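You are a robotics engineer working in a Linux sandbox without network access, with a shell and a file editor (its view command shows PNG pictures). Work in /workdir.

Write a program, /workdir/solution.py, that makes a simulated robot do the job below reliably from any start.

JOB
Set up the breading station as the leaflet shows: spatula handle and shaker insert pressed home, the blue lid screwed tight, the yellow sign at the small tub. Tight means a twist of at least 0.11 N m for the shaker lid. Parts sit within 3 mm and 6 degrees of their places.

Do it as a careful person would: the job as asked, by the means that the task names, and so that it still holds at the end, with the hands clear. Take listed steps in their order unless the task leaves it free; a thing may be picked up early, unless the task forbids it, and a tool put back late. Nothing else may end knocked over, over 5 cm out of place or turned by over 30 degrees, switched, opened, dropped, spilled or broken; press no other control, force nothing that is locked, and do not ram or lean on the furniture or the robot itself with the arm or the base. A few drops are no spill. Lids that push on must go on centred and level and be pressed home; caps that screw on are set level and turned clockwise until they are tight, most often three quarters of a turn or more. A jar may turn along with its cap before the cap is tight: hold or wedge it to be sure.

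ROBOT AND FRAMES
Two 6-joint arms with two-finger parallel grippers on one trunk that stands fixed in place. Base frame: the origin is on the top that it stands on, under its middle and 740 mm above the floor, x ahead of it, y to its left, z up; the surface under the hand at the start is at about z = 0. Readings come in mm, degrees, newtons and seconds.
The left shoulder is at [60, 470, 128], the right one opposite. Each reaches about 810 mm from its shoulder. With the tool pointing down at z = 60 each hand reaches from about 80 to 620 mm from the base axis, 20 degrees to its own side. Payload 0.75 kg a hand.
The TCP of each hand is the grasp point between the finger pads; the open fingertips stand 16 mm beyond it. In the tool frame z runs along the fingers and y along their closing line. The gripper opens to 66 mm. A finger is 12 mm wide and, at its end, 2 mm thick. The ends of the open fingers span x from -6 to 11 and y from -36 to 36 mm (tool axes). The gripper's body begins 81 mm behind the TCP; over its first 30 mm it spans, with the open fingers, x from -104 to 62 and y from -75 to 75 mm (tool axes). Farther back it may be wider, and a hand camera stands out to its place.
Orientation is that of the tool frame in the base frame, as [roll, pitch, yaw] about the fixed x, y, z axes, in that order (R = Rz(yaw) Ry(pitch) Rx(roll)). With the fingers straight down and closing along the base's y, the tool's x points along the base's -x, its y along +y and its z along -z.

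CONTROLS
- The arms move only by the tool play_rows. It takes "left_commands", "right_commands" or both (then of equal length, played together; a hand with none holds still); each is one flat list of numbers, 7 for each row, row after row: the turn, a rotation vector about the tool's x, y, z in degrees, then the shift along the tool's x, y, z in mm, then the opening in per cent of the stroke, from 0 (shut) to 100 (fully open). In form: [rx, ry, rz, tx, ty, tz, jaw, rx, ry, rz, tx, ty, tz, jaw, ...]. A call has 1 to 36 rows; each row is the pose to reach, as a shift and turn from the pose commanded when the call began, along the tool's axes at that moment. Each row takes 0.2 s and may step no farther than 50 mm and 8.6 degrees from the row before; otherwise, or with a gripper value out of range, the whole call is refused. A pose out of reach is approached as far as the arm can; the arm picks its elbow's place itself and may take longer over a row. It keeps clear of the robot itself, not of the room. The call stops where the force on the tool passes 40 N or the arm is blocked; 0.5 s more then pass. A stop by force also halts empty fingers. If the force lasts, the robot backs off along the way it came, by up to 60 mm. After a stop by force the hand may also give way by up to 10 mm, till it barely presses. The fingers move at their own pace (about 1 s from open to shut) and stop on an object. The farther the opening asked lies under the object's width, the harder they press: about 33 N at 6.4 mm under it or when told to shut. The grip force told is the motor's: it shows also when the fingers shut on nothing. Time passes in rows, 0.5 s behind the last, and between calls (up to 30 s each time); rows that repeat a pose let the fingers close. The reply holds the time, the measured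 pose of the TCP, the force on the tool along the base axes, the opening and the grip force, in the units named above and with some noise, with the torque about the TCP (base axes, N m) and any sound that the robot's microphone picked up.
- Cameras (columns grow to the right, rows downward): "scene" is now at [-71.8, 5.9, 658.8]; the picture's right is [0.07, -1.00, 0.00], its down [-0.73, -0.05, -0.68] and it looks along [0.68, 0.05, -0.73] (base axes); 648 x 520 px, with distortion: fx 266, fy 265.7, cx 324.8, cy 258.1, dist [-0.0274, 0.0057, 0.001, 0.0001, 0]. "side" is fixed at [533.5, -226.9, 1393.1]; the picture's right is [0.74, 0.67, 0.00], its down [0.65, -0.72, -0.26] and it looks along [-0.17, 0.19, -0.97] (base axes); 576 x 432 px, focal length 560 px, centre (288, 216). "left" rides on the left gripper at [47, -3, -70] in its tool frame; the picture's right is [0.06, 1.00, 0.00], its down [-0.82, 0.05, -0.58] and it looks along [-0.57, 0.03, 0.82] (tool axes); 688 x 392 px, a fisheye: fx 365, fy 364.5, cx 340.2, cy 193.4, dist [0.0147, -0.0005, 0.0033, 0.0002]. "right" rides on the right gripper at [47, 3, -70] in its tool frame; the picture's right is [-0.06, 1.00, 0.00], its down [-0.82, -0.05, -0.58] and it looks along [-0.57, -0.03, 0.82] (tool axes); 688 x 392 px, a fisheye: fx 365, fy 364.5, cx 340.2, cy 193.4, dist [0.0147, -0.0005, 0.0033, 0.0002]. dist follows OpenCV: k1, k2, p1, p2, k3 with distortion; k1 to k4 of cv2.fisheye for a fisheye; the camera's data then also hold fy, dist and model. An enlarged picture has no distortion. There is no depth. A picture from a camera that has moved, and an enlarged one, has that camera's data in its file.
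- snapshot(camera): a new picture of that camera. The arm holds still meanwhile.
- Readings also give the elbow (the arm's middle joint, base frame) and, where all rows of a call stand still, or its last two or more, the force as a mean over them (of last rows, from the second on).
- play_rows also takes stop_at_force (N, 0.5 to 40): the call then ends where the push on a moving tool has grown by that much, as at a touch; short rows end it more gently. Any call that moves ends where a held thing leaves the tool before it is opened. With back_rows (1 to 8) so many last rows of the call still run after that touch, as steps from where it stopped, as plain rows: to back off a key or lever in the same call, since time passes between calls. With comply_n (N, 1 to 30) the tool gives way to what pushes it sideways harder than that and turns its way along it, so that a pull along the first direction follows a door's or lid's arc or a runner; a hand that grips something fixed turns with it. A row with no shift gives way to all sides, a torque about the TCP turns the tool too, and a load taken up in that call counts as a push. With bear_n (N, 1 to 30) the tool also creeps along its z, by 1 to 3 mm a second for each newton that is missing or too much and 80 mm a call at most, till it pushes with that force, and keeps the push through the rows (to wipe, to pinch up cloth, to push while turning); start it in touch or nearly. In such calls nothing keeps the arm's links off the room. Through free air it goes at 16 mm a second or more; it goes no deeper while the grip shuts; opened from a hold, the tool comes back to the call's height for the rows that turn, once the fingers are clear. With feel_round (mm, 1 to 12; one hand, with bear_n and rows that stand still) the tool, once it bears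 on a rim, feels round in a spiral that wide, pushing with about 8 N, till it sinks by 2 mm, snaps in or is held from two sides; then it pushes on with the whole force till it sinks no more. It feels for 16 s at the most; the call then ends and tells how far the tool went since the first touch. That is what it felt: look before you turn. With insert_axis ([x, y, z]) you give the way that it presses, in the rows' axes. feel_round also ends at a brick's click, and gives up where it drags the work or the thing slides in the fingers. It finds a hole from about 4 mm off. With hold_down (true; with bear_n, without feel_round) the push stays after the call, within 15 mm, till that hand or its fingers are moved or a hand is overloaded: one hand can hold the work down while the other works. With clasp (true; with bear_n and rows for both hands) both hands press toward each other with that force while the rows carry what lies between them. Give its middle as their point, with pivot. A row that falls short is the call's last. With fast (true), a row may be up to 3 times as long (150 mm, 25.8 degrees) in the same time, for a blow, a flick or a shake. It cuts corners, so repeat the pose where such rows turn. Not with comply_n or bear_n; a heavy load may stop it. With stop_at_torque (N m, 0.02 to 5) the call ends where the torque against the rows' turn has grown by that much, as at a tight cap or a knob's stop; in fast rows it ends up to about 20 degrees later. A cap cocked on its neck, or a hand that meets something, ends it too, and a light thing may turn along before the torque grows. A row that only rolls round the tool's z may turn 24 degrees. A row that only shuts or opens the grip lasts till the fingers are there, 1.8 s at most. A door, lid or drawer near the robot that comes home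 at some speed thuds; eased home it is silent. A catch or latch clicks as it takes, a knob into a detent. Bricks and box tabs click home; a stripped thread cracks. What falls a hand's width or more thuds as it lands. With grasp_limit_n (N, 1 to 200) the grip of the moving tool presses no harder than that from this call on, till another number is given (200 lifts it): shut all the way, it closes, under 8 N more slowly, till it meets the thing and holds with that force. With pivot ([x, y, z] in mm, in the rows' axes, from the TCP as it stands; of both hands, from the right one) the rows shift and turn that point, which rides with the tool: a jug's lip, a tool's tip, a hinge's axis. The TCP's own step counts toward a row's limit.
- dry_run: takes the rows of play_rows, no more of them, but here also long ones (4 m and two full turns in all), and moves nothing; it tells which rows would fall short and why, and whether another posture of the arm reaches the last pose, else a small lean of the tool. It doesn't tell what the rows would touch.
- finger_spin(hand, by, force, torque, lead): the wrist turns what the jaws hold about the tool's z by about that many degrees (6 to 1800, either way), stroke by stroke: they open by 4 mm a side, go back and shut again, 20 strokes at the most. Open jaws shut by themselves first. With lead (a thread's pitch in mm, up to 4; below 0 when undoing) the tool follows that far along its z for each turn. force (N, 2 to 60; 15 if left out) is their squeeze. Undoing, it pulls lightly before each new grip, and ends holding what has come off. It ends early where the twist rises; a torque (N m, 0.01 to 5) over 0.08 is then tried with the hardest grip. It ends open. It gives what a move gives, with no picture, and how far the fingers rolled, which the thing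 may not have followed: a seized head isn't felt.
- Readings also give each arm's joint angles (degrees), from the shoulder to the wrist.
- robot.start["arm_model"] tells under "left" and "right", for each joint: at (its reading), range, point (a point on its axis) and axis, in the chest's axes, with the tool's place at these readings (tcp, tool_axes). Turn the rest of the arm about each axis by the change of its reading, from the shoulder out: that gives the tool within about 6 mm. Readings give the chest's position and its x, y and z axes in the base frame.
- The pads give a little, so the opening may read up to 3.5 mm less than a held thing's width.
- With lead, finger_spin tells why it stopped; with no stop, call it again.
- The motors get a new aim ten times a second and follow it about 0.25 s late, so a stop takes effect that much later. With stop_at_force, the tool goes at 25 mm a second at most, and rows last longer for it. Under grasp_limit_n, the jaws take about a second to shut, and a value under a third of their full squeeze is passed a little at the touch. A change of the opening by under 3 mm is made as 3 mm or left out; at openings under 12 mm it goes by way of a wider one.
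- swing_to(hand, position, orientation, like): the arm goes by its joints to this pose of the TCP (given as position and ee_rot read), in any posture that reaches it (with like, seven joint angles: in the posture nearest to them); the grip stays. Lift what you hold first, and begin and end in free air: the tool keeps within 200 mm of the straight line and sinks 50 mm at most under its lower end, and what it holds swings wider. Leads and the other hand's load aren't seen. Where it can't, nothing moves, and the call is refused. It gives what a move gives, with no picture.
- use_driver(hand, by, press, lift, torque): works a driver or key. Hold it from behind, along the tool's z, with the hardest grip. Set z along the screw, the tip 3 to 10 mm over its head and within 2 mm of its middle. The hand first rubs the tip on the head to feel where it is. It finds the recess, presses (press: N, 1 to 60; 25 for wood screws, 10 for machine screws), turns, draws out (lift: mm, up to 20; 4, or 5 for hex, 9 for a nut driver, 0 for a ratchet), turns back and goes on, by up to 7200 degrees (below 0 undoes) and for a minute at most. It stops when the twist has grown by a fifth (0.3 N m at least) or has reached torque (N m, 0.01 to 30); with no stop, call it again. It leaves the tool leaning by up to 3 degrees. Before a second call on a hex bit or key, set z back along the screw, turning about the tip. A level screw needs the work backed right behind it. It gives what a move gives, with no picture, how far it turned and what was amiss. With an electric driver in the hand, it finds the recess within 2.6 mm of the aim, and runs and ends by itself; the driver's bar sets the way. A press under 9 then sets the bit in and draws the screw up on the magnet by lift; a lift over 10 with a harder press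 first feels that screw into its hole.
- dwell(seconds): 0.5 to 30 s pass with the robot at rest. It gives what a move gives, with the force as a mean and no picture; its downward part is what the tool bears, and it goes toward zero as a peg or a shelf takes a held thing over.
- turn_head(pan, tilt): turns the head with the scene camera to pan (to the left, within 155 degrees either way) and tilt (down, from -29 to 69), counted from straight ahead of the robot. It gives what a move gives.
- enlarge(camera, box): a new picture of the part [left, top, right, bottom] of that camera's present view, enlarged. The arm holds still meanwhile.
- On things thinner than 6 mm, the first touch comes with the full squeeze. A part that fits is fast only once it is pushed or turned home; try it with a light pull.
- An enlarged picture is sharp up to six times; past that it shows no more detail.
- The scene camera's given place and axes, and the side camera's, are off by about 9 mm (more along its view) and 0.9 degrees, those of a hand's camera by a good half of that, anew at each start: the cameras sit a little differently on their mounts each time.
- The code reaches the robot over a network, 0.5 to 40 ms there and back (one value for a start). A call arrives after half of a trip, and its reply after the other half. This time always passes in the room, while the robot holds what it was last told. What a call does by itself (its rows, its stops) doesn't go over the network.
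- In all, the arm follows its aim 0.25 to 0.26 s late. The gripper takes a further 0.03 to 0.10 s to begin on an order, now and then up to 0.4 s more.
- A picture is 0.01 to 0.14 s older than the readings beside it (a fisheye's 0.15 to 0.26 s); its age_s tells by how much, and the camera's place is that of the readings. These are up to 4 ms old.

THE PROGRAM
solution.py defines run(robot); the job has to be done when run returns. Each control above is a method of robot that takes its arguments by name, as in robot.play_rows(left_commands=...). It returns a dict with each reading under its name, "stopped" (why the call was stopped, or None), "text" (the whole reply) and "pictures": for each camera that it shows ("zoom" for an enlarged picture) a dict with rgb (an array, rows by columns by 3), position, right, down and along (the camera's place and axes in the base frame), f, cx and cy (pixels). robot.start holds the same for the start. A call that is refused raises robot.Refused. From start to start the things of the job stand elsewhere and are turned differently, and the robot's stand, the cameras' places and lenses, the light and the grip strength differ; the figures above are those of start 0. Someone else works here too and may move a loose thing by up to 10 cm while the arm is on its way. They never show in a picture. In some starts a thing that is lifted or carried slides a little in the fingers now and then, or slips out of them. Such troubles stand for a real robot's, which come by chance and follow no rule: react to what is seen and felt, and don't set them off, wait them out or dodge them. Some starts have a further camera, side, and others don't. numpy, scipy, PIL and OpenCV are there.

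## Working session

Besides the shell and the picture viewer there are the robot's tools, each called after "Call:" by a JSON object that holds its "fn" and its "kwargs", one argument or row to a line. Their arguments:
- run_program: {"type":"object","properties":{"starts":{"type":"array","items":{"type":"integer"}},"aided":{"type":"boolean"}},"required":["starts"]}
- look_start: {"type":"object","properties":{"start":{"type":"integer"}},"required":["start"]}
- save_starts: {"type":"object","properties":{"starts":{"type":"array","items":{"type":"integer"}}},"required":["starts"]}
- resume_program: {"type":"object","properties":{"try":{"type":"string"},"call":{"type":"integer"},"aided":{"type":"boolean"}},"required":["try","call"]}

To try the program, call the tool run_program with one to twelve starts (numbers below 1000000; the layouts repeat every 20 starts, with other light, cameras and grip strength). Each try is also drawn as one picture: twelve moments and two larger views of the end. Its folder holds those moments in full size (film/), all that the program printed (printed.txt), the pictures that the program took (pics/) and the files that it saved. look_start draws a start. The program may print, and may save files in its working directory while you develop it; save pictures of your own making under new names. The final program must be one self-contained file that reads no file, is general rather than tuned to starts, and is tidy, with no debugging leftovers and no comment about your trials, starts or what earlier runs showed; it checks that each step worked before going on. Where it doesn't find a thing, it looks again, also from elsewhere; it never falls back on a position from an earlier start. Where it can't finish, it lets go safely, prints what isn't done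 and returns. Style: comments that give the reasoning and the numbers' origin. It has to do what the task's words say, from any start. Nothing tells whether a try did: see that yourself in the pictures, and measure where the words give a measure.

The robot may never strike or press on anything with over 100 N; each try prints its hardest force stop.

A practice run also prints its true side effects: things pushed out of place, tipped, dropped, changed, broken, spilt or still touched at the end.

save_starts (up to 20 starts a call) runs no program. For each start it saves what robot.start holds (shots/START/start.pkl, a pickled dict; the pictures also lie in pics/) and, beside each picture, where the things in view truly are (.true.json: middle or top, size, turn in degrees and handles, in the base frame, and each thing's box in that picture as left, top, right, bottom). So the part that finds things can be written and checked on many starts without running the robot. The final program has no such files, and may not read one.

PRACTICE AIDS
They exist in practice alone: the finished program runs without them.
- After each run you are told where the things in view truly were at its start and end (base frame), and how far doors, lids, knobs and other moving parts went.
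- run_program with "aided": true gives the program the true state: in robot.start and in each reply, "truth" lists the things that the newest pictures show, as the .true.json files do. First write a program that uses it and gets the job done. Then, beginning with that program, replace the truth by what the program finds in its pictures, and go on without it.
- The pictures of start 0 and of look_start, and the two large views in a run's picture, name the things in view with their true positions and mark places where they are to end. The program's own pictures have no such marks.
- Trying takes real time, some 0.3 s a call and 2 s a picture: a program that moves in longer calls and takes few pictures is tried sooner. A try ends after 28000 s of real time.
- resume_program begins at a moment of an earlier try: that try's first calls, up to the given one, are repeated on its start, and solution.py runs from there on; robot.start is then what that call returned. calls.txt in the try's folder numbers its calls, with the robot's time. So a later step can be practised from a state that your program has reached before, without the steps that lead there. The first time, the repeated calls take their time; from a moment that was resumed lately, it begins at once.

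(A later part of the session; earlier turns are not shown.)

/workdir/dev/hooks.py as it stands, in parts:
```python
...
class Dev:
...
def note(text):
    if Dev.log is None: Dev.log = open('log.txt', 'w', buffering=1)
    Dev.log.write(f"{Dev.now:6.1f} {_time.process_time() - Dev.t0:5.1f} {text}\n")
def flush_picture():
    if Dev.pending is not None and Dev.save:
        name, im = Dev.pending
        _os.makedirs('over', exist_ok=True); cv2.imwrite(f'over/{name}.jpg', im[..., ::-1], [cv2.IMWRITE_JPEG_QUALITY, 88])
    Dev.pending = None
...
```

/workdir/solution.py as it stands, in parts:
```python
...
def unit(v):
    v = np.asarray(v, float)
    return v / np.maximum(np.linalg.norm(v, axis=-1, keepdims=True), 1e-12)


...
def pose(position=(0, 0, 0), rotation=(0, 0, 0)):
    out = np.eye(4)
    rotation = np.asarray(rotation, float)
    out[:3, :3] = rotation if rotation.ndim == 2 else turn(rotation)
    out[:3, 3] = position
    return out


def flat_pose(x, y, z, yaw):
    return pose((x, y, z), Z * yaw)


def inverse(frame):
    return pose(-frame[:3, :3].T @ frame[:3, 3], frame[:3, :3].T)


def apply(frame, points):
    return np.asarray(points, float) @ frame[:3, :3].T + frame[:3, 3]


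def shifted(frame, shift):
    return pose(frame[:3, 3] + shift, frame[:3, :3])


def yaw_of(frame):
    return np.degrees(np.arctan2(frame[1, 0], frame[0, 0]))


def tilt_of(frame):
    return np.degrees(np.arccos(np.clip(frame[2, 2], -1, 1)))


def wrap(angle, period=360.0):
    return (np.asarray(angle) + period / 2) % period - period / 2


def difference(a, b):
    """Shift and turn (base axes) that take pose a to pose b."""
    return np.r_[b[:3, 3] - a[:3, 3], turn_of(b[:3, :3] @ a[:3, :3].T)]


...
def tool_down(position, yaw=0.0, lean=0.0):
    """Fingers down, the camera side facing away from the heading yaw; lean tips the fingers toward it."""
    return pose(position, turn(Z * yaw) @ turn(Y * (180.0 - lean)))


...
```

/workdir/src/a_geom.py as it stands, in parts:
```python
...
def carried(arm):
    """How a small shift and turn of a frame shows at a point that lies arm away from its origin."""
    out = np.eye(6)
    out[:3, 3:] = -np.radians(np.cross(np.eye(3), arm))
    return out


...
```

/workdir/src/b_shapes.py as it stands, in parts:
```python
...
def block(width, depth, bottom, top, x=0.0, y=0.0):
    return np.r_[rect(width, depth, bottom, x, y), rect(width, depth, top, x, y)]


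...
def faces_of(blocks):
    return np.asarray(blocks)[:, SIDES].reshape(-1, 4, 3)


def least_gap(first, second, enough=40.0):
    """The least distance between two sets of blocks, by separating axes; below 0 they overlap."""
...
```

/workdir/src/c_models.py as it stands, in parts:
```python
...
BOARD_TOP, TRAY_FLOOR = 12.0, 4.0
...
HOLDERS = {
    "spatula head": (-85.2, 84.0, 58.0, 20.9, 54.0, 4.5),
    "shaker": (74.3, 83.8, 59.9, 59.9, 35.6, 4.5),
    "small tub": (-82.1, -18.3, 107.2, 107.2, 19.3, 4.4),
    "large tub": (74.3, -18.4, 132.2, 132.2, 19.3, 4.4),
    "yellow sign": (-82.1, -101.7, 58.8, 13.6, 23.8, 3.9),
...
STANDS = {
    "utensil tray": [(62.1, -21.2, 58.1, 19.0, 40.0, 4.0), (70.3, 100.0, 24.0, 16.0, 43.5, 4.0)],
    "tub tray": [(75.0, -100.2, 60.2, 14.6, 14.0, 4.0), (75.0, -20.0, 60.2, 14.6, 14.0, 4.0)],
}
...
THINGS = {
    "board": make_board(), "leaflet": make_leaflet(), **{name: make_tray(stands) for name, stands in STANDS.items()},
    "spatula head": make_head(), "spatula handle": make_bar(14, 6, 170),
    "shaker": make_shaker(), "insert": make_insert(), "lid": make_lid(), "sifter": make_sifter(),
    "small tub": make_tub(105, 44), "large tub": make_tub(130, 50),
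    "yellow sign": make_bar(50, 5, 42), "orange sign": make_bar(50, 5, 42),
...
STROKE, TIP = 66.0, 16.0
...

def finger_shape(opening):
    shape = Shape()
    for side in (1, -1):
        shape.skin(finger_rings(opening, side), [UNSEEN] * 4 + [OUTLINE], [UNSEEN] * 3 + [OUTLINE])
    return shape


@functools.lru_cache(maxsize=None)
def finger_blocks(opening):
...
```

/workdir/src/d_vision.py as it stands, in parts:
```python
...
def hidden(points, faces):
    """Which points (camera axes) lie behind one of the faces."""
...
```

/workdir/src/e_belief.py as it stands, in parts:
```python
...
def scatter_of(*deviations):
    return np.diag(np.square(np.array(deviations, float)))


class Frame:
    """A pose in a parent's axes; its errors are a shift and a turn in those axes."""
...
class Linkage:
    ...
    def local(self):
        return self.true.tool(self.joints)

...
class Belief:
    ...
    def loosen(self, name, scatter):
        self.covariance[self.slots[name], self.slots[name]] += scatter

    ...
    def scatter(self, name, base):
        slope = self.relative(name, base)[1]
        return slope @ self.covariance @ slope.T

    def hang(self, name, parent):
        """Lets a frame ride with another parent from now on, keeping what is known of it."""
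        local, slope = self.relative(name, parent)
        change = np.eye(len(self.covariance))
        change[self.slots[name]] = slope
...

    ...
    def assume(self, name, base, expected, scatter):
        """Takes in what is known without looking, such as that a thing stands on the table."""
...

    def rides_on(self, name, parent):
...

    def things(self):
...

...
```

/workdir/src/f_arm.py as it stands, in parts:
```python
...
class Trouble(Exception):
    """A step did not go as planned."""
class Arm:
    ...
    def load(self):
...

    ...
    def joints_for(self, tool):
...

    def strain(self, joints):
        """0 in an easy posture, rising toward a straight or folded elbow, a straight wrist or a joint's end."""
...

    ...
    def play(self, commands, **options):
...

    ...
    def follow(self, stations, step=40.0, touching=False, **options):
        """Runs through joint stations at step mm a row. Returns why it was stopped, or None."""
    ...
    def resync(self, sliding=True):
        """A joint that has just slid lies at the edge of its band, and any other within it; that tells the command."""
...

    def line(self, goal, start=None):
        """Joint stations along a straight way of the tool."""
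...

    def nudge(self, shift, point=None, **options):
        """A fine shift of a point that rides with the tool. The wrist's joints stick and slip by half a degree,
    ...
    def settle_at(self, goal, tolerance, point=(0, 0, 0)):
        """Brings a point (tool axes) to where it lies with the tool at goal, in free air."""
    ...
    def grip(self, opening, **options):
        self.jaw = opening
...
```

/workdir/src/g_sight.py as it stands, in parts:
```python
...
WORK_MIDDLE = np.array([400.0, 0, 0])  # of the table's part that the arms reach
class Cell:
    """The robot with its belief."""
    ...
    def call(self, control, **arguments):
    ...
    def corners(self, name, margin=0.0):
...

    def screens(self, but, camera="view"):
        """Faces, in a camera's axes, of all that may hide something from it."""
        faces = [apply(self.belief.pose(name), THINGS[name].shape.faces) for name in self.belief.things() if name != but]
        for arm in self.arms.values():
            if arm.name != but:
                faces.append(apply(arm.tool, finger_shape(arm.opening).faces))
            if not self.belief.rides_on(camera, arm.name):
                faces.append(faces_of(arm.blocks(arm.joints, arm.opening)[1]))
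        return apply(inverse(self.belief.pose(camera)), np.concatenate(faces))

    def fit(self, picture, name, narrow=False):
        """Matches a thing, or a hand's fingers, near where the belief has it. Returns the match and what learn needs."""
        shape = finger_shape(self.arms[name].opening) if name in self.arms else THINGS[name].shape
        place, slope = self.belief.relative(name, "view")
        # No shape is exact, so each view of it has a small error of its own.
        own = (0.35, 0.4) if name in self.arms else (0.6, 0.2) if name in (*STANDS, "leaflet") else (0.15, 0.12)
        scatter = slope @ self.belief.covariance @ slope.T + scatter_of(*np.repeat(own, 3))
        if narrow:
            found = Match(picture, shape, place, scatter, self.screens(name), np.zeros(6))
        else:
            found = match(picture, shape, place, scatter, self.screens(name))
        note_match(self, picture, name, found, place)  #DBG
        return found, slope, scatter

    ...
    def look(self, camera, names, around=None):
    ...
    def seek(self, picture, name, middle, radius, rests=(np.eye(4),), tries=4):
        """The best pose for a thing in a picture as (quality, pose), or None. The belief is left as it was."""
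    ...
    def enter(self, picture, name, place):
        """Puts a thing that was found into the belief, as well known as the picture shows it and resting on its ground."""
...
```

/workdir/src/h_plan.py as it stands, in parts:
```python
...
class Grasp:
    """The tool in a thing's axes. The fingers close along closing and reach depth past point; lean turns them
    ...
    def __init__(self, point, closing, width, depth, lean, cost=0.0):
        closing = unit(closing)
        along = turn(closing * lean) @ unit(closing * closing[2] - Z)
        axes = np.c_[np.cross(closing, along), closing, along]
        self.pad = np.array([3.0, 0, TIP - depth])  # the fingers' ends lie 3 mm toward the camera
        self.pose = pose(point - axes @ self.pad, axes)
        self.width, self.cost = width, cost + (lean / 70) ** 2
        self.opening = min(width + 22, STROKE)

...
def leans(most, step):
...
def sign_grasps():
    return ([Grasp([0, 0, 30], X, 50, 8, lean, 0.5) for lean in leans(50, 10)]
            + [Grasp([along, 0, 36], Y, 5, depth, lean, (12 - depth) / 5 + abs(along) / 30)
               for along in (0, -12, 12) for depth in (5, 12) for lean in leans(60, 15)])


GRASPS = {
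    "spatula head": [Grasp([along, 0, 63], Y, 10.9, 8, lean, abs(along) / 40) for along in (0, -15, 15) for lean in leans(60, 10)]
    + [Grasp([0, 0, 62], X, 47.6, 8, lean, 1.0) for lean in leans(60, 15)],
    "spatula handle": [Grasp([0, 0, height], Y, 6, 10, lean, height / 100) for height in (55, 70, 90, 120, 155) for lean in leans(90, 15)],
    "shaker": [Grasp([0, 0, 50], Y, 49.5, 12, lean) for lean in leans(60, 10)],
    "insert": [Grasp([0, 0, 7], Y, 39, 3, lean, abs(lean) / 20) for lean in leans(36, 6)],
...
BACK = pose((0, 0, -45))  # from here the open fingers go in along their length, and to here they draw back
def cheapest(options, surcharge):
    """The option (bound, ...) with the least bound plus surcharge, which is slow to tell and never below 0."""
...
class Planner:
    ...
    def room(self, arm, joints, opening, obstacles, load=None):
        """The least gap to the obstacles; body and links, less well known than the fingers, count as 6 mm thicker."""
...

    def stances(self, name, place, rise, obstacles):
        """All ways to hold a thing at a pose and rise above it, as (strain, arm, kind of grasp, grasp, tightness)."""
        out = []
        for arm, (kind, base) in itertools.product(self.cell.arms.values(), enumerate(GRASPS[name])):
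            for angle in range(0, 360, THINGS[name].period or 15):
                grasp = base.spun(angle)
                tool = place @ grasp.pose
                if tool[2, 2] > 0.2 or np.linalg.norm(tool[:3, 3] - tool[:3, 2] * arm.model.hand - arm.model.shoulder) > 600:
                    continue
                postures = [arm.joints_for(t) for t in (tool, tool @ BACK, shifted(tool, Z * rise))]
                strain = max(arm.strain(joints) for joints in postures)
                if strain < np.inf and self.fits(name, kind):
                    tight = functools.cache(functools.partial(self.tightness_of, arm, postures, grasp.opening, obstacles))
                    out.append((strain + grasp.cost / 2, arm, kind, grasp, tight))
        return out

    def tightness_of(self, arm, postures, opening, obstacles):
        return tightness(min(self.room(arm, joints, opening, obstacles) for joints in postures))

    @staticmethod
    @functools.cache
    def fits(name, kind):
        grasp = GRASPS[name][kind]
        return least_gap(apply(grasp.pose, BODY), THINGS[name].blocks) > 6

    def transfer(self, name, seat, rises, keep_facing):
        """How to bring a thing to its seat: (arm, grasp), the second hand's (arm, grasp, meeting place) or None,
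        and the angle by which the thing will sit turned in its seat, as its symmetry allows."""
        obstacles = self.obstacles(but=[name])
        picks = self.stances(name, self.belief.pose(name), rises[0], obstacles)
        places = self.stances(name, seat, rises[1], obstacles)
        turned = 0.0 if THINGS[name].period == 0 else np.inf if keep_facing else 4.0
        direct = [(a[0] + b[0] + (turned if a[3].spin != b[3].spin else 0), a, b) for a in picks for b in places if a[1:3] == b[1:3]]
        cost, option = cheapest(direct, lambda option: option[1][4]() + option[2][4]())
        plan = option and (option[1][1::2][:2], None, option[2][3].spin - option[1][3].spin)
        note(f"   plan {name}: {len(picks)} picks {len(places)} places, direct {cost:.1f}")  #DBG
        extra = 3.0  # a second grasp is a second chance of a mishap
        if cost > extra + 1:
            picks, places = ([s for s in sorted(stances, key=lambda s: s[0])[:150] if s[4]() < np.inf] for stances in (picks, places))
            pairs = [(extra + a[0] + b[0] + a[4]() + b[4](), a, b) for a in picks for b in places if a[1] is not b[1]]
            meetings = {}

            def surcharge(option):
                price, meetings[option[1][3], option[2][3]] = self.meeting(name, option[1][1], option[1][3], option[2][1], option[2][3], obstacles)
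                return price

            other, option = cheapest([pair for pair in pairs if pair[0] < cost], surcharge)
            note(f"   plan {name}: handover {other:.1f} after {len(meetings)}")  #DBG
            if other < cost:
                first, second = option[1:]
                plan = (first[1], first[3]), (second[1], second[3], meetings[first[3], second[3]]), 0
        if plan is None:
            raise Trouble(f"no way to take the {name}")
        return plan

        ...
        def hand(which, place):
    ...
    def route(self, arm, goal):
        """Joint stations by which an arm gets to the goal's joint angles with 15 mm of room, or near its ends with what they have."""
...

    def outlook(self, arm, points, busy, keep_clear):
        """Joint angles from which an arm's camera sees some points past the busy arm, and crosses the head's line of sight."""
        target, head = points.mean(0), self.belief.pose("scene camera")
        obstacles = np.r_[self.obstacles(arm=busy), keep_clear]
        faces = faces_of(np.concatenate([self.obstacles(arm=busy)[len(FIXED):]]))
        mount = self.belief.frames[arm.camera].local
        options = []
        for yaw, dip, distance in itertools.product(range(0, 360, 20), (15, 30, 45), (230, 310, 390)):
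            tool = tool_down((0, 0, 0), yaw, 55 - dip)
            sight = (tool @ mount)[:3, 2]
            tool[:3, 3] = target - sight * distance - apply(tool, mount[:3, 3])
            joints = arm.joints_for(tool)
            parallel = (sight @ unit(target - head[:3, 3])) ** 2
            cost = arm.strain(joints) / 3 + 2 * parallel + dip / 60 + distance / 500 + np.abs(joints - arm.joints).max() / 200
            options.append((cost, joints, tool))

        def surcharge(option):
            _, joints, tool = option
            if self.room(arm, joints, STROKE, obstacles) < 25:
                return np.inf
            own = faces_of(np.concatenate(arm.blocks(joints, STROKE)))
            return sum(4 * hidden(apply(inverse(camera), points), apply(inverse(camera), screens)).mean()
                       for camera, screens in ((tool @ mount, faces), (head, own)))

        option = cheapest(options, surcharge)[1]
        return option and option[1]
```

```bash
cd /workdir; python3 - <<'EOF'
s=open('src/h_plan.py').read()
s=s.replace("self.opening = min(width + 22, STROKE)","self.opening, self.release = min(width + 22, STROKE), width + 8")
s=s.replace('''            + [Grasp([along, 0, 36], Y, 5, depth, lean, (12 - depth) / 5 + abs(along) / 30)
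               for along in (0, -12, 12) for depth in (5, 12) for lean in leans(60, 15)])''','''            + [Grasp([along, 0, 36], Y, 5, depth, lean, (12 - depth) / 5 + abs(along) / 30)
               for along in (0, -16, 16) for depth in (4, 12) for lean in leans(48, 12)])''')
s=s.replace("def stances(self, name, place, rise, obstacles):","def stances(self, name, place, rise, obstacles, picking):")
s=s.replace('''                    tight = functools.cache(functools.partial(self.tightness_of, arm, postures, grasp.opening, obstacles))
                    out.append((strain + grasp.cost / 2, arm, kind, grasp, tight))''','''                    opening = grasp.opening if picking else grasp.release
                    tight = functools.cache(functools.partial(self.tightness_of, arm, postures, opening, obstacles))
                    out.append((strain + grasp.cost / 2, arm, kind, grasp, tight))''')
s=s.replace("rises[0], obstacles)","rises[0], obstacles, True)").replace("rises[1], obstacles)","rises[1], obstacles, False)")
a=s.index("    def outlook(")
s=s[:a]+'''    def aimed(self, arm, target, yaw, dip, distance):
        """The tool's pose that points its camera, which looks 35 degrees aside from the fingers, at a target."""
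        tool = tool_down((0, 0, 0), yaw, 55 - dip)
        camera = tool @ self.belief.frames[arm.camera].local
        return shifted(tool, target - camera[:3, 2] * distance - camera[:3, 3])

    def outlook(self, arm, points):
        """Joint angles from which an arm's camera sees some points, from low down and across the head's line of sight."""
        target, head = points.mean(0), self.belief.pose("scene camera")
        obstacles = self.obstacles(arm=self.cell.other(arm))
        faces, options = self.cell.screens(arm.name, None, arm), []
        for yaw, dip, distance in itertools.product(range(0, 360, 20), (15, 30, 45), (240, 320, 400)):
            tool = self.aimed(arm, target, yaw, dip, distance)
            camera, joints = tool @ self.belief.frames[arm.camera].local, arm.joints_for(tool)
            parallel = (camera[:3, 2] @ unit(target - head[:3, 3])) ** 2
            cost = arm.strain(joints) / 3 + 2 * parallel + dip / 60 + distance / 500 + np.abs(joints - arm.joints).max() / 200
            options.append((cost, joints, camera))

        def surcharge(option):
            _, joints, camera = option
            if self.room(arm, joints, STROKE, obstacles) < 35:
                return np.inf
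            own = faces_of(np.concatenate(arm.blocks(joints, STROKE)))
            return sum(4 * hidden(apply(inverse(eye), points), apply(inverse(eye), screens)).mean()
                       for eye, screens in ((camera, faces), (head, own)))

        option = cheapest(options, surcharge)[1]
        return option and option[1]
'''
s=s.replace("self.cell.screens(arm.name, None, arm)","self.cell.screens(arm.name, arm)")
open('src/h_plan.py','w').write(s)
s=open('src/g_sight.py').read()
a=s.index("    def screens("); b=s.index("    def fit(")
s=s[:a]+'''    def screens(self, but, behind):
        """Faces of all that may hide something, but for one thing or pair of fingers and the arm behind the camera."""
        faces = [apply(self.belief.pose(name), THINGS[name].shape.faces) for name in self.belief.things() if name != but]
        for arm in self.arms.values():
            if arm.name != but:
                faces.append(apply(arm.tool, finger_shape(arm.opening).faces))
            if arm is not behind:
                faces.append(faces_of(arm.blocks(arm.joints, arm.opening)[1]))
        return np.concatenate(faces)

    def screens_in_view(self, but):
        behind = next((arm for arm in self.arms.values() if self.belief.rides_on("view", arm.name)), None)
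        return apply(inverse(self.belief.pose("view")), self.screens(but, behind))

'''+s[b:]
s=s.replace("self.screens(name)","self.screens_in_view(name)")
open('src/g_sight.py','w').write(s)
s=open('src/c_models.py').read()
s=s.replace("def finger_shape(opening):","@functools.lru_cache(maxsize=8)\ndef finger_shape(opening):").replace("@functools.lru_cache(maxsize=None)","@functools.cache")
open('src/c_models.py','w').write(s)
EOF
cat > src/i_job.py <<'EOF'


# ---------------------------------------------------------------------------------------------
# The job, in the leaflet's order.
# ---------------------------------------------------------------------------------------------

class Seat:
    """Where a part belongs: on which base, where its foot lies there, how deep it goes in, and by how much it
    may be off as it enters (the gap round it and the chamfers that lead it in)."""

    def __init__(self, base, foot, depth, play):
        self.base, self.local, self.depth, self.play = base, pose(foot), depth, play


def on_board(name, play):
    x, y, _, _, top, _ = HOLDERS[name]
    return Seat("board", (x, y, BOARD_TOP), top - BOARD_TOP, play)


SEATS = {
    "spatula head": on_board("spatula head", 2.6),
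    "spatula handle": Seat("spatula head", (0, 0, 55), 20, 1.2),
    "shaker": on_board("shaker", 2.8),
    "insert": Seat("shaker", (0, 0, 82.6), 8, 1.5),
    "lid": Seat("shaker", (0, 0, 72), 21, 2.0),
    "small tub": on_board("small tub", 4.0),
    "large tub": on_board("large tub", 4.0),
    "sifter": Seat("large tub", (0, 0, 3), 47, 4.0),
    "yellow sign": on_board("yellow sign", 2.5),
    "orange sign": on_board("orange sign", 2.5),
}
CARGO = {"utensil tray": ["sifter", "shaker", "lid", "insert", "spatula head", "spatula handle"],
         "tub tray": ["large tub", "small tub", "yellow sign", "orange sign"]}


class Job:
    def __init__(self, robot):
        self.cell = Cell(robot)
        self.belief, self.planner, self.arms = self.cell.belief, Planner(self.cell), self.cell.arms

    # ----- Moving about

    def travel(self, arm, joints):
        stopped = arm.follow(self.planner.route(arm, joints), 30.0 if arm.load else 45.0)
        if stopped:
            raise Trouble(f"the {arm.name} arm was stopped on its way: {stopped}")

    def slide(self, arm, goal, step=15.0, **options):
        stopped = arm.follow(arm.line(goal), step, **options)
        if stopped:
            raise Trouble(f"the {arm.name} hand was stopped: {stopped}")

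    @staticmethod
    def resting(arm):
        """Beside its shoulder an arm hides nothing and is in nobody's way."""
        side = np.sign(arm.model.shoulder[1])
        return arm.joints_for(tool_down(arm.model.shoulder + [110, 130 * side, 150], 40 * side))

    def rest(self, arm):
        if np.abs(arm.joints - self.resting(arm)).max() > 10:
            self.travel(arm, self.resting(arm))

    # ----- Getting to know the place

    def clear_view(self):
        """Nothing is known yet, so the hands draw in and up, well over the tallest part (174 mm), before they swing aside."""
        for arm in self.arms.values():
            out = (arm.tool[:3, 3] - arm.model.shoulder) * [1, 1, 0]
            high = arm.model.shoulder * [1, 1, 0] + unit(out) * min(np.linalg.norm(out), 400) + 280 * Z
            arm.jaw = STROKE
            arm.follow([arm.joints_for(pose(high, arm.tool[:3, :3])), self.resting(arm)], 45.0)
        self.cell.call("turn_head", pan=5, tilt=58)

    def find_all(self):
        cell = self.cell
        for name in ("board", "leaflet"):
            picture = cell.picture("scene")
            found = cell.seek(picture, name, WORK_MIDDLE, 450)
            if found is None:
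                raise Trouble(f"the {name} is not to be seen")
            cell.enter(picture, name, found[1])
            if name == "board":
                cell.look("scene", [name], cell.corners(name, 10))
        trays = list(STANDS)
        while trays:
            # From afar the trays look alike; their stands tell them apart in an enlarged picture.
            rough = cell.seek(cell.picture("scene"), trays[0], WORK_MIDDLE, 650)
            if rough is None:
                raise Trouble("a tray is not to be seen")
            picture = cell.picture("scene", apply(rough[1], block(260, 350, 0, 60)))
            fits = {name: cell.seek(picture, name, rough[1][:3, 3], 12, tries=2) for name in trays}
            tray = max(trays, key=lambda name: fits[name][0] if fits[name] else 0)
            if fits[tray] is None:
                raise Trouble("a tray is not to be seen")
            trays.remove(tray)
            cell.enter(picture, tray, fits[tray][1])
            for name in CARGO[tray]:
                found = cell.seek(picture, name, self.belief.pose(tray)[:3, 3], 190, tries=3)
                if found:
                    cell.enter(picture, name, self.facing(name, found[1], self.belief.pose(tray)))

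    @staticmethod
    def facing(name, place, like):
        """Of the poses that look the same, the one that is turned most like another."""
        off = yaw_of(inverse(like) @ place)
        return place @ pose(rotation=Z * (wrap(off, THINGS[name].period or 1e-6) - off))

    def calibrate(self, arm):
        """Three views of known things in different postures tell the arm's errors to a few millimetres."""
        side, board = np.sign(arm.model.shoulder[1]), self.belief.pose("board")[:3, 3]
        tray = min(STANDS, key=lambda name: np.linalg.norm(self.belief.pose(name)[:3, 3] - arm.model.shoulder))
        for target, yaw, dip, distance, marks in ((board, -70, 42, 460, ["board"]), (board, -105, 35, 470, ["board"]),
                                                  (self.belief.pose(tray)[:3, 3], -25, 65, 360, [tray, *CARGO[tray][:2]])):
            self.travel(arm, arm.joints_for(self.planner.aimed(arm, target, yaw * side, dip, distance)))
            self.cell.look(arm.name, [arm.name, *marks])
            self.cell.look("scene", [arm.name], self.fingers(arm))
            note_state(self)  #DBG

    @staticmethod
    def fingers(arm):
        return apply(arm.tool, block(40, arm.opening + 50, -45, TIP + 10))

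    # ----- Taking a thing

    def landmarks(self, name):
        """The two standing things nearest to a thing."""
        others = [other for other in self.belief.things() if other not in (name, "leaflet")
                  and not any(self.belief.rides_on(other, hand) for hand in self.arms)]
        return sorted(others, key=lambda other: least_gap(self.belief.blocks([name]), self.belief.blocks([other]), 300))[:2]

    def take(self, arm, name, grasp):
        """Takes a thing from where it stands, or from the other hand."""
        arm.jaw = grasp.opening
        self.travel(arm, arm.joints_for(self.belief.pose(name) @ grasp.pose @ BACK))
        self.belief.loosen(name, scatter_of(1.5, 1.5, 0.2, 0.3, 0.3, 1.5))
        seen = [self.cell.look("scene", [name, arm.name], np.r_[self.cell.corners(name, 8), self.fingers(arm)])[name],
                self.cell.look(arm.name, [name, *self.landmarks(name)])[name]]
        note_state(self, name, arm)  #DBG
        if not any(seen):
            raise Trouble(f"the {name} is not where it was")
        goal = self.belief.pose(name) @ grasp.pose
        stopped = arm.follow([arm.joints_for(goal @ pose((0, 0, -depth))) for depth in (36, 18, 0)], 15.0)
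        if stopped:
            raise Trouble(f"the {arm.name} hand was stopped: {stopped}")
        arm.settle_at(goal, 1.0, grasp.pad)
        reply = arm.grip(0)
        note(f"   gripped {name}: {arm.opening} {reply[arm.name + '_gripper_force']}")  #DBG
        if abs(arm.opening - grasp.width + 1.5) > 4:
            raise Trouble(f"the fingers did not get the {name}")
        # The pads centre it between them and square it to their faces; along them it stays where it was.
        self.belief.hang(name, arm.name)
        lever = carried(self.belief.frames[name].local[:3, 3] - grasp.pad)
        self.belief.loosen(name, lever @ scatter_of(1, 3, 1, 4, 2, 4) @ lever.T)
        self.belief.assume(name, arm.name, inverse(grasp.pose), lever @ scatter_of(9, 0.7, 9, 1.5, 15, 1.5) @ lever.T)
        arm.grasp = grasp

    def let_go(self, arm, opening):
        arm.grip(opening)
        self.slide(arm, arm.tool @ BACK)

    def rise_for(self, name):
        """How far a thing has to be lifted to be clear of all round it."""
        obstacles, blocks = self.planner.obstacles(but=[name]), self.belief.blocks([name])
        return next((rise for rise in range(20, 90, 5) if least_gap(blocks + Z * rise, obstacles) > 15), 90)

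    def may_have_slid(self, arm, amount=1.0):
        """A held thing can slide along the pads and turn about their closing line."""
        lever = carried(self.belief.frames[arm.load].local[:3, 3] - arm.grasp.pad)
        self.belief.loosen(arm.load, amount ** 2 * lever @ scatter_of(2, 0.3, 2, 0.7, 3, 0.7) @ lever.T)

    # ----- Setting a thing in its seat

    def seat_pose(self, name, spin=0.0):
        return self.belief.pose(SEATS[name].base) @ SEATS[name].local @ pose(rotation=Z * spin)

    def mouth(self, name):
        """Points round the opening that a part goes into, and round the part's foot just above it."""
        seat, size = SEATS[name], THINGS[name].high[:2] * 2
        return apply(self.seat_pose(name), block(*(size + 3), seat.depth + 1, seat.depth + 14))

    def inspect(self, name, cameras, arm=None):
        """Looks at a part and its seat. True if any camera saw the part."""
        base, seen = SEATS[name].base, []
        around = np.r_[self.cell.corners(name, 8), self.mouth(name) + 25 * unit(self.mouth(name) - self.mouth(name).mean(0))]
        marks = [name, base] if base == "board" else [name, base, "board"]
        for camera in cameras:
            own = arm is not None and camera == arm.name
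            seen.append(self.cell.look(camera, marks[1:] + marks[:1] if camera != "scene" else marks, None if own else around)[name])
        note_state(self, name, arm)  #DBG
        return any(seen)

    def miss(self, name, spin):
        """Shift and turn from the part's pose to its pose in the seat."""
        return difference(self.belief.pose(name), self.seat_pose(name, spin))

    def tool_for(self, arm, spin, height):
        return shifted(self.seat_pose(arm.load, spin), Z * height) @ inverse(self.belief.frames[arm.load].local)

    def line_up(self, arm, spin):
        """Brings the held part to just above its seat, checked by sight. Returns the cameras that see it there."""
        name, other = arm.load, self.cell.other(arm)
        seat = SEATS[name]
        self.travel(arm, arm.joints_for(self.tool_for(arm, spin, seat.depth + 22)))
        cameras = ["scene", arm.name]
        if seat.play < 3.5:
            outlook = self.planner.outlook(other, self.mouth(name))
            if outlook is not None:
                other.jaw = STROKE
                self.travel(other, outlook)
                self.cell.look(other.name, ["board"])
                cameras.append(other.name)
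        self.may_have_slid(arm)
        if not self.inspect(name, cameras, arm):
            raise Trouble(f"the {name} is not seen in the fingers")
        for attempt in range(5):
            goal, miss = self.tool_for(arm, spin, seat.depth + 4), self.miss(name, spin)
            foot = self.belief.frames[name].local[:3, 3]
            if attempt == 0 or np.linalg.norm(miss[3:5 if THINGS[name].period == 0 else 6]) > 1.5:
                self.slide(arm, goal, 8.0)
            arm.settle_at(shifted(self.seat_pose(name, spin), Z * (seat.depth + 4)) @ inverse(self.belief.frames[name].local), seat.play / 4, foot)
            self.may_have_slid(arm, 0.3)
            self.inspect(name, cameras, arm)
            miss = self.miss(name, spin)
            note(f"   lined up {name}: {miss.round(1)}")  #DBG
            if np.linalg.norm(miss[:2]) < seat.play / 2.5 and np.linalg.norm(miss[3:5 if THINGS[name].period == 0 else 6]) < 2.5:
                break
        return cameras

    def height(self, name):
        return -self.miss(name, 0)[2]

    def set_down(self, arm, spin):
        name = arm.load
        seat = SEATS[name]
        cameras = self.line_up(arm, spin)
        checkpoint(self, f"lined up {name}", spin=spin, cameras=cameras)  #DBG
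        self.lower(arm, spin, cameras)

    def lower(self, arm, spin, cameras):
        name = arm.load
        seat = SEATS[name]
        down = arm.tool[2, :3] * -1
        if name in ("spatula handle", "insert", "lid"):
            arm.nudge(-Z * 7, self.belief.pose(name)[:3, 3])
            note(f"   touched {name}: {self.miss(name, spin).round(1)}")  #DBG
            for force in (6, 15, 28)[:1 if name == "lid" else 3]:
                arm.play([arm.command] * 5, bear_n=force, insert_axis=down.tolist())
                arm.resync()
                note(f"   bore {force} {name}: {self.miss(name, spin).round(1)}")  #DBG
                self.may_have_slid(arm, 0.5)
                self.inspect(name, cameras, arm)
                note(f"   seen {name}: {self.miss(name, spin).round(1)}")  #DBG
        else:
            arm.nudge(-Z * 9, self.belief.pose(name)[:3, 3])
            note(f"   entered {name}: {self.miss(name, spin).round(1)}")  #DBG
            arm.follow(arm.line(self.tool_for(arm, spin, -1.5)), 8.0, touching=True)
            note(f"   lowered {name}: {self.miss(name, spin).round(1)}")  #DBG
        self.belief.hang(name, seat.base)
        self.let_go(arm, arm.grasp.release)
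        self.belief.loosen(name, scatter_of(1, 1, 2, 1.5, 1.5, 1.5))
        self.inspect(name, cameras, arm)
        note(f"   RESULT {name}: {self.miss(name, spin).round(1)}")  #DBG

    def bring(self, name):
        rise = self.rise_for(name)
        (arm, grasp), second, spin = self.planner.transfer(name, self.seat_pose(name), (rise, SEATS[name].depth + 22), "sign" in name)
        self.rest(self.cell.other(arm))
        self.take(arm, name, grasp)
        self.slide(arm, shifted(arm.tool, Z * rise))
        if second:
            taker, grasp, meeting = second
            self.travel(arm, arm.joints_for(meeting @ inverse(self.belief.frames[name].local)))
            self.may_have_slid(arm)
            self.cell.look("scene", [name, arm.name], np.r_[self.cell.corners(name, 15), self.fingers(arm)])
            self.cell.look(arm.name, [name])
            self.take(taker, name, grasp)
            self.let_go(arm, arm.grasp.opening)
            arm = taker
        self.set_down(arm, spin)

    def run(self):
        self.clear_view()
        self.find_all()
        for arm in self.arms.values():
            self.calibrate(arm)
            self.rest(arm)
        for name in SEATS:
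            checkpoint(self, f"before {name}")  #DBG
            self.bring(name)
        for arm in self.arms.values():
            self.rest(arm)


def run(robot):
    Job(robot).run()
EOF
cat >> dev/hooks.py <<'EOF'
TRUE={'breading board':'board','small breading tub':'small tub','mayo sign':'yellow sign','large breading tub':'large tub','crumbs sign':'orange sign','crumb sifter':'sifter','spatula head':'spatula head','herb shaker':'shaker','spatula handle':'spatula handle','shaker insert':'insert','shaker lid':'lid','utensil tray':'utensil tray','tub tray':'tub tray','breading station leaflet':'leaflet'}
class Logged:
    def __init__(s, robot):
        s.r = robot; s.start = robot.start; s.Refused = robot.Refused; s.calls = 0; s.file = open('calls.pkl', 'wb'); s.keep('start', {}, robot.start)
    def keep(s, name, k, r):
        Dev.now = r.get('time', Dev.now)
        for t in r.get('truth', []): Dev.truth[TRUE.get(t['name'])] = dict(t, when=Dev.now)
        _pickle.dump((name, k, {**r, 'pictures': {c: {a: b for a, b in d.items() if a != 'rgb'} for c, d in r.get('pictures', {}).items()}}), s.file); s.file.flush()
    def __getattr__(s, name):
        f = getattr(s.r, name)
        def g(**k):
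            s.calls += 1
            r = f(**k); s.keep(name, k, r)
            if name not in ('snapshot', 'enlarge', 'dwell'):
                h = k.get('hand') or ('left' if 'left_commands' in k else 'right')
                usual = ('left_', 'right_', 'chest', 'head pan', 'time', 'truth')
                extra = [l for l in r['text'].split('\n') if l and not l.startswith(usual)]
                note(f"         #{s.calls} {name} {h[0]} {len(k.get(h + '_commands', [])) // 7} { {a: (np.round(b, 2).tolist()) for a, b in k.items() if 'commands' not in a and a != 'hand'} or ''} F{r[h + '_force']} T{r[h + '_wrist_torque']} w{r[h + '_grip_width']} {r['stopped'] or ''} {' | '.join(extra)[:400]}")
            return r
        return g
def note_state(job, name=None, arm=None):
    b = job.belief; o = []
    for a in job.arms.values():
        if arm in (None, a): o.append(f"{a.name} sd {np.sqrt(np.diag(b.scatter(a.name, 'board'))).round(1)} zeros {a.linkage.zeros.round(1)}")
    if name:
        base = SEATS[name].base if arm is None or arm.load == name or b.frames[name].parent == SEATS[name].base else arm.name
        o = [f"{name} vs {base} sd {np.sqrt(np.diag(b.scatter(name, base))).round(2)}"]
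        if arm is not None and arm.load == name: o.append(f"slid {difference(inverse(arm.grasp.pose) , b.frames[name].local).round(1)}")
        t, tb = Dev.truth.get(name), Dev.truth.get('board')
        if t and tb:
            B = flat_pose(*tb['centre'][:2], 0, tb['yaw']) @ inverse(b.pose('board')); P = B @ b.pose(name)
            o.append(f"truth-est {(np.array(t['centre']) - apply(P, THINGS[name].middle)).round(1)} yaw {wrap(t['yaw'] - yaw_of(P), THINGS[name].period or 1e-3):.0f} tilt {t['tilt']}/{tilt_of(P):.0f} age {Dev.now - t['when']:.0f}")
    note('      STATE ' + '; '.join(o))
def _plain(x):
    return {k: v for k, v in vars(x).items() if isinstance(v, (np.ndarray, float, int, str, list, tuple, bool, type(None), np.floating))}
def checkpoint(job, label, **extra):
    b = job.belief
    state = dict(frames={n: (f.parent, f.local) for n, f in b.frames.items() if isinstance(f, Frame)}, slots=b.slots, cov=b.covariance, extra=extra, count=Dev.count, truth=Dev.truth,
                 lenses={n: vars(l) for n, l in job.cell.lenses.items()}, job=_plain(job),
                 arms={n: (_plain(a), _plain(a.linkage), _plain(a.linkage.true), _plain(a.model), _plain(a.grasp) if getattr(a, 'grasp', None) else None) for n, a in job.arms.items()})
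    calls = job.cell.robot.calls
    _pickle.dump(state, open(f"cp_{label.replace(' ', '_')}.pkl", 'wb'))
    note(f"=== CHECKPOINT {label} call {calls}")
def restore(robot, path):
    state = _pickle.load(open(path, 'rb'))
    first = _pickle.load(open('/workdir/shots/0/start.pkl', 'rb'))
    now = robot.start; robot.start = first; job = Job(robot); robot.start = now; b = job.belief
    b.slots, b.covariance = state['slots'], state['cov']
    for n, (p, l) in state['frames'].items(): b.frames[n] = Frame(p, l)
    for n, v in state['lenses'].items(): vars(job.cell.lenses[n]).update(v)
    vars(job).update(state['job'])
    for n, (a, l, t, m, g) in state['arms'].items():
        arm = job.arms[n]; vars(arm).update(a); vars(arm.linkage).update(l); vars(arm.linkage.true).update(t); vars(arm.model).update(m)
        if g: arm.grasp = copy.copy(GRASPS['lid'][0]); vars(arm.grasp).update(g)
    Dev.count, Dev.truth = state['count'], state['truth']
    return job, state['extra']
_run = run
def run(robot):
    import traceback
    try:
        experiment(Logged(robot))
    except Exception:
        note(traceback.format_exc()); print(traceback.format_exc()[-600:])
    flush_picture(); print('cpu', round(_time.process_time() - Dev.t0), 'pictures', Dev.count)
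def experiment(robot):
    _run(robot)
EOF
cat > dev/build.sh <<'EOF'
#!/bin/bash
# build.sh [experiment.py] -> development solution.py ; build.sh final -> clean one
cd /workdir
if [ "$1" = final ]; then cat src/*.py | grep -v '#DBG$' > solution.py
else (echo 'import os as _o; _o.environ["OMP_NUM_THREADS"]=_o.environ["OPENBLAS_NUM_THREADS"]="1"'; cat src/*.py dev/hooks.py $1; echo 'cv2.setNumThreads(1)') > solution.py; fi
python3 -c "import ast;ast.parse(open('solution.py').read())" && wc -l solution.py
EOF
chmod +x dev/build.sh; dev/build.sh; python3 dev/t11.py 9 | tail -3
```

```text
1809 solution.py
 sifter    0.1s r w22 at[0, 0, 48] lean0 q[25, 17, 100, 0, 63, 108] ->  r w22 at[0, 0, 48] lean0 q[51, 25, 84, 0, 70, 141] 0
 yellow si 0.6s l w5 at[0, 0, 36] lean0 q[-51, 5, 121, 0, 54, 24] ->  l w5 at[0, 0, 36] lean0 q[-64, 28, 83, 0, 68, 26] 0
 orange si 0.6s l w5 at[0, 0, 36] lean24 q[-30, 2, 128, -29, 36, 66] ->  l w5 at[0, 0, 36] lean24 q[-67, 42, 61, -11, 55, 28] 0
```

```bash
cd /workdir; wc -l src/* dev/hooks.py; grep -n "^class \|^def " src/*.py | awk -F: '{print $3}' | sort | uniq -d; python3 -m pyflakes solution.py 2>&1 | head
```

```text
  147 src/a_geom.py
  110 src/b_shapes.py
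  162 src/c_models.py
  293 src/d_vision.py
  119 src/e_belief.py
  154 src/f_arm.py
  203 src/g_sight.py
  232 src/h_plan.py
  295 src/i_job.py
   92 dev/hooks.py
 1807 total
python3.13: No module named pyflakes
```

Call:
{"fn": "run_program", "kwargs": {
  "starts": [0,9,17],
  "aided": true
}}

```text
start 0: the program ran to its end; ended at 59 s after 39 calls; force stops 0; side effects: none; picture: runs/009_start0/film.png
truly, at the start (base frame, mm): breading board middle [373.0, 67.0, 27.0], turned -90.0 degrees; small breading tub middle [269.0, 415.0, 26.0], turned -77.0 degrees; mayo sign middle [287.0, 296.0, 25.0], turned -77.0 degrees; large breading tub middle [432.0, 443.0, 29.0], turned -77.0 degrees; crumbs sign middle [365.0, 314.0, 25.0], turned -77.0 degrees; crumb sifter middle [439.0, -214.0, 33.0], turned -75.0 degrees; spatula head middle [364.0, -344.0, 42.0], turned -75.0 degrees; herb shaker middle [317.0, -225.0, 50.0], turned -75.0 degrees; spatula handle middle [484.0, -321.0, 89.0], turned -75.0 degrees; shaker insert middle [238.0, -251.0, 10.0], turned -75.0 degrees; shaker lid middle [269.0, -346.0, 17.0], turned -75.0 degrees; utensil tray middle [368.0, -279.0, 22.0], turned -75.0 degrees; breading station leaflet middle [623.0, 67.0, 133.0], turned -90.0 degrees; tub tray middle [367.0, 392.0, 7.0], turned -77.0 degrees
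truly, at the end (base frame, mm): breading board middle [373.0, 67.0, 27.0], turned -90.0 degrees; small breading tub middle [269.0, 415.0, 26.0], turned -77.0 degrees; mayo sign middle [287.0, 296.0, 25.0], turned -77.0 degrees; large breading tub middle [432.0, 443.0, 29.0], turned -77.0 degrees; crumbs sign middle [365.0, 314.0, 25.0], turned -77.0 degrees; crumb sifter middle [439.0, -214.0, 33.0], turned -75.0 degrees; spatula head middle [364.0, -344.0, 42.0], turned -75.0 degrees; herb shaker middle [317.0, -225.0, 50.0], turned -75.0 degrees; spatula handle middle [484.0, -321.0, 89.0], turned -75.0 degrees; shaker insert middle [238.0, -251.0, 10.0], turned -75.0 degrees; shaker lid middle [269.0, -346.0, 17.0], turned -75.0 degrees; tub tray middle [367.0, 392.0, 7.0], turned -77.0 degrees
les(but=[name]), self.belief.blocks([name])
                                                            ~~~~~~~~~~~~~~~~~~^^^^^^^^
  File "solution.py", line 832, in blocks
    return np.concatenate([np.zeros((0, 8, 3))] + [apply(self.pose(name), THINGS[name].blocks) for name in names])
                                                         ~~~~~~~~~^^^^^^
  File "solution.py", line 782, in pose
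    return np.eye(4) if name is None else self.pose(self.frames[name].parent) @ self.frames[name].local
                                                    ~~~~~~~~~~~^^^^^^
KeyError: 'spatula head'

cpu 17 pictures 19

start 9: the program ran to its end; ended at 53 s after 39 calls; force stops 0; side effects: none; picture: runs/009_start9/film.png
truly, at the start (base frame, mm): breading board middle [373.0, -33.0, 27.0], turned -90.0 degrees; small breading tub middle [242.0, 334.0, 26.0], turned -75.0 degrees; mayo sign middle [264.0, 216.0, 25.0], turned -75.0 degrees; large breading tub middle [404.0, 369.0, 29.0], turned -75.0 degrees; crumbs sign middle [341.0, 237.0, 25.0], turned -75.0 degrees; crumb sifter middle [432.0, -290.0, 33.0], turned -83.0 degrees; spatula head middle [340.0, -409.0, 42.0], turned -83.0 degrees; herb shaker middle [310.0, -284.0, 50.0], turned -83.0 degrees; spatula handle middle [462.0, -402.0, 89.0], turned -83.0 degrees; shaker insert middle [228.0, -299.0, 10.0], turned -83.0 degrees; shaker lid middle [246.0, -398.0, 17.0], turned -83.0 degrees; tub tray middle [341.0, 315.0, 7.0], turned -75.0 degrees; utensil tray middle [353.0, -345.0, 22.0], turned -83.0 degrees
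truly, at the end (base frame, mm): breading board middle [373.0, -33.0, 27.0], turned -90.0 degrees; small breading tub middle [242.0, 334.0, 26.0], turned -75.0 degrees; mayo sign middle [264.0, 216.0, 25.0], turned -75.0 degrees; large breading tub middle [404.0, 369.0, 29.0], turned -75.0 degrees; crumbs sign middle [341.0, 237.0, 25.0], turned -75.0 degrees; crumb sifter middle [432.0, -290.0, 33.0], turned -83.0 degrees; spatula head middle [340.0, -409.0, 42.0], turned -83.0 degrees; herb shaker middle [310.0, -284.0, 50.0], turned -83.0 degrees; spatula handle middle [462.0, -402.0, 89.0], turned -83.0 degrees; shaker insert middle [228.0, -299.0, 10.0], turned -83.0 degrees; shaker lid middle [246.0, -398.0, 17.0], turned -83.0 degrees; utensil tray middle [353.0, -345.0, 22.0], turned -83.0 degrees; tub tray middle [341.0, 315.0, 7.0], turned -75.0 degrees
les(but=[name]), self.belief.blocks([name])
                                                            ~~~~~~~~~~~~~~~~~~^^^^^^^^
  File "solution.py", line 832, in blocks
    return np.concatenate([np.zeros((0, 8, 3))] + [apply(self.pose(name), THINGS[name].blocks) for name in names])
                                                         ~~~~~~~~~^^^^^^
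  File "solution.py", line 782, in pose
    return np.eye(4) if name is None else self.pose(self.frames[name].parent) @ self.frames[name].local
                                                    ~~~~~~~~~~~^^^^^^
KeyError: 'spatula head'

cpu 14 pictures 19

start 17: the program ran to its end; ended at 139 s after 89 calls; force stops 0; side effects: none; picture: runs/009_start17/film.png
truly, at the start (base frame, mm): breading board middle [336.0, 67.0, 27.0], turned -179.0 degrees; small breading tub middle [286.0, 468.0, 26.0], turned -87.0 degrees; mayo sign middle [283.0, 347.0, 25.0], turned -87.0 degrees; large breading tub middle [451.0, 467.0, 29.0], turned -87.0 degrees; crumbs sign middle [363.0, 352.0, 25.0], turned -87.0 degrees; crumb sifter middle [434.0, -173.0, 33.0], turned -76.0 degrees; spatula head middle [357.0, -302.0, 42.0], turned -76.0 degrees; herb shaker middle [312.0, -182.0, 50.0], turned -76.0 degrees; spatula handle middle [477.0, -281.0, 89.0], turned -76.0 degrees; shaker insert middle [233.0, -206.0, 10.0], turned -76.0 degrees; shaker lid middle [262.0, -302.0, 17.0], turned -76.0 degrees; utensil tray middle [362.0, -237.0, 22.0], turned -76.0 degrees; breading station leaflet middle [623.0, 67.0, 133.0], turned -90.0 degrees; tub tray middle [378.0, 428.0, 7.0], turned -87.0 degrees
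truly, at the end (base frame, mm): breading board middle [336.0, 67.0, 27.0], turned -179.0 degrees; small breading tub middle [286.0, 468.0, 26.0], turned -87.0 degrees; mayo sign middle [283.0, 347.0, 25.0], turned -87.0 degrees; large breading tub middle [451.0, 467.0, 29.0], turned -87.0 degrees; crumbs sign middle [363.0, 352.0, 25.0], turned -87.0 degrees; crumb sifter middle [434.0, -173.0, 33.0], turned -76.0 degrees; spatula head middle [423.0, -15.0, 50.0], turned -179.0 degrees; herb shaker middle [312.0, -182.0, 50.0], turned -76.0 degrees; spatula handle middle [477.0, -281.0, 89.0], turned -76.0 degrees; shaker insert middle [233.0, -206.0, 10.0], turned -76.0 degrees; shaker lid middle [262.0, -302.0, 17.0], turned -76.0 degrees; utensil tray middle [362.0, -237.0, 22.0], turned -76.0 degrees; tub tray middle [378.0, 428.0, 7.0], turned -87.0 degrees; breading station leaflet middle [623.0, 67.0, 133.0], turned -90.0 degrees
lution.py", line 1803, in run
    experiment(Logged(robot))
    ~~~~~~~~~~^^^^^^^^^^^^^^^
  File "solution.py", line 1808, in experiment
    _run(robot)
    ~~~~^^^^^^^
  File "solution.py", line 1716, in run
    Job(robot).run()
    ~~~~~~~~~~~~~~^^
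  File "solution.py", line 1710, in run
    self.bring(name)
    ~~~~~~~~~~^^^^^^
  File "solution.py", line 1689, in bring
    self.take(arm, name, grasp)
    ~~~~~~~~~^^^^^^^^^^^^^^^^^^
  File "solution.py", line 1570, in take
    raise Trouble(f"the fingers did not get the {name}")
<run_path>.Trouble: the fingers did not get the spatula handle

cpu 28 pictures 33
```

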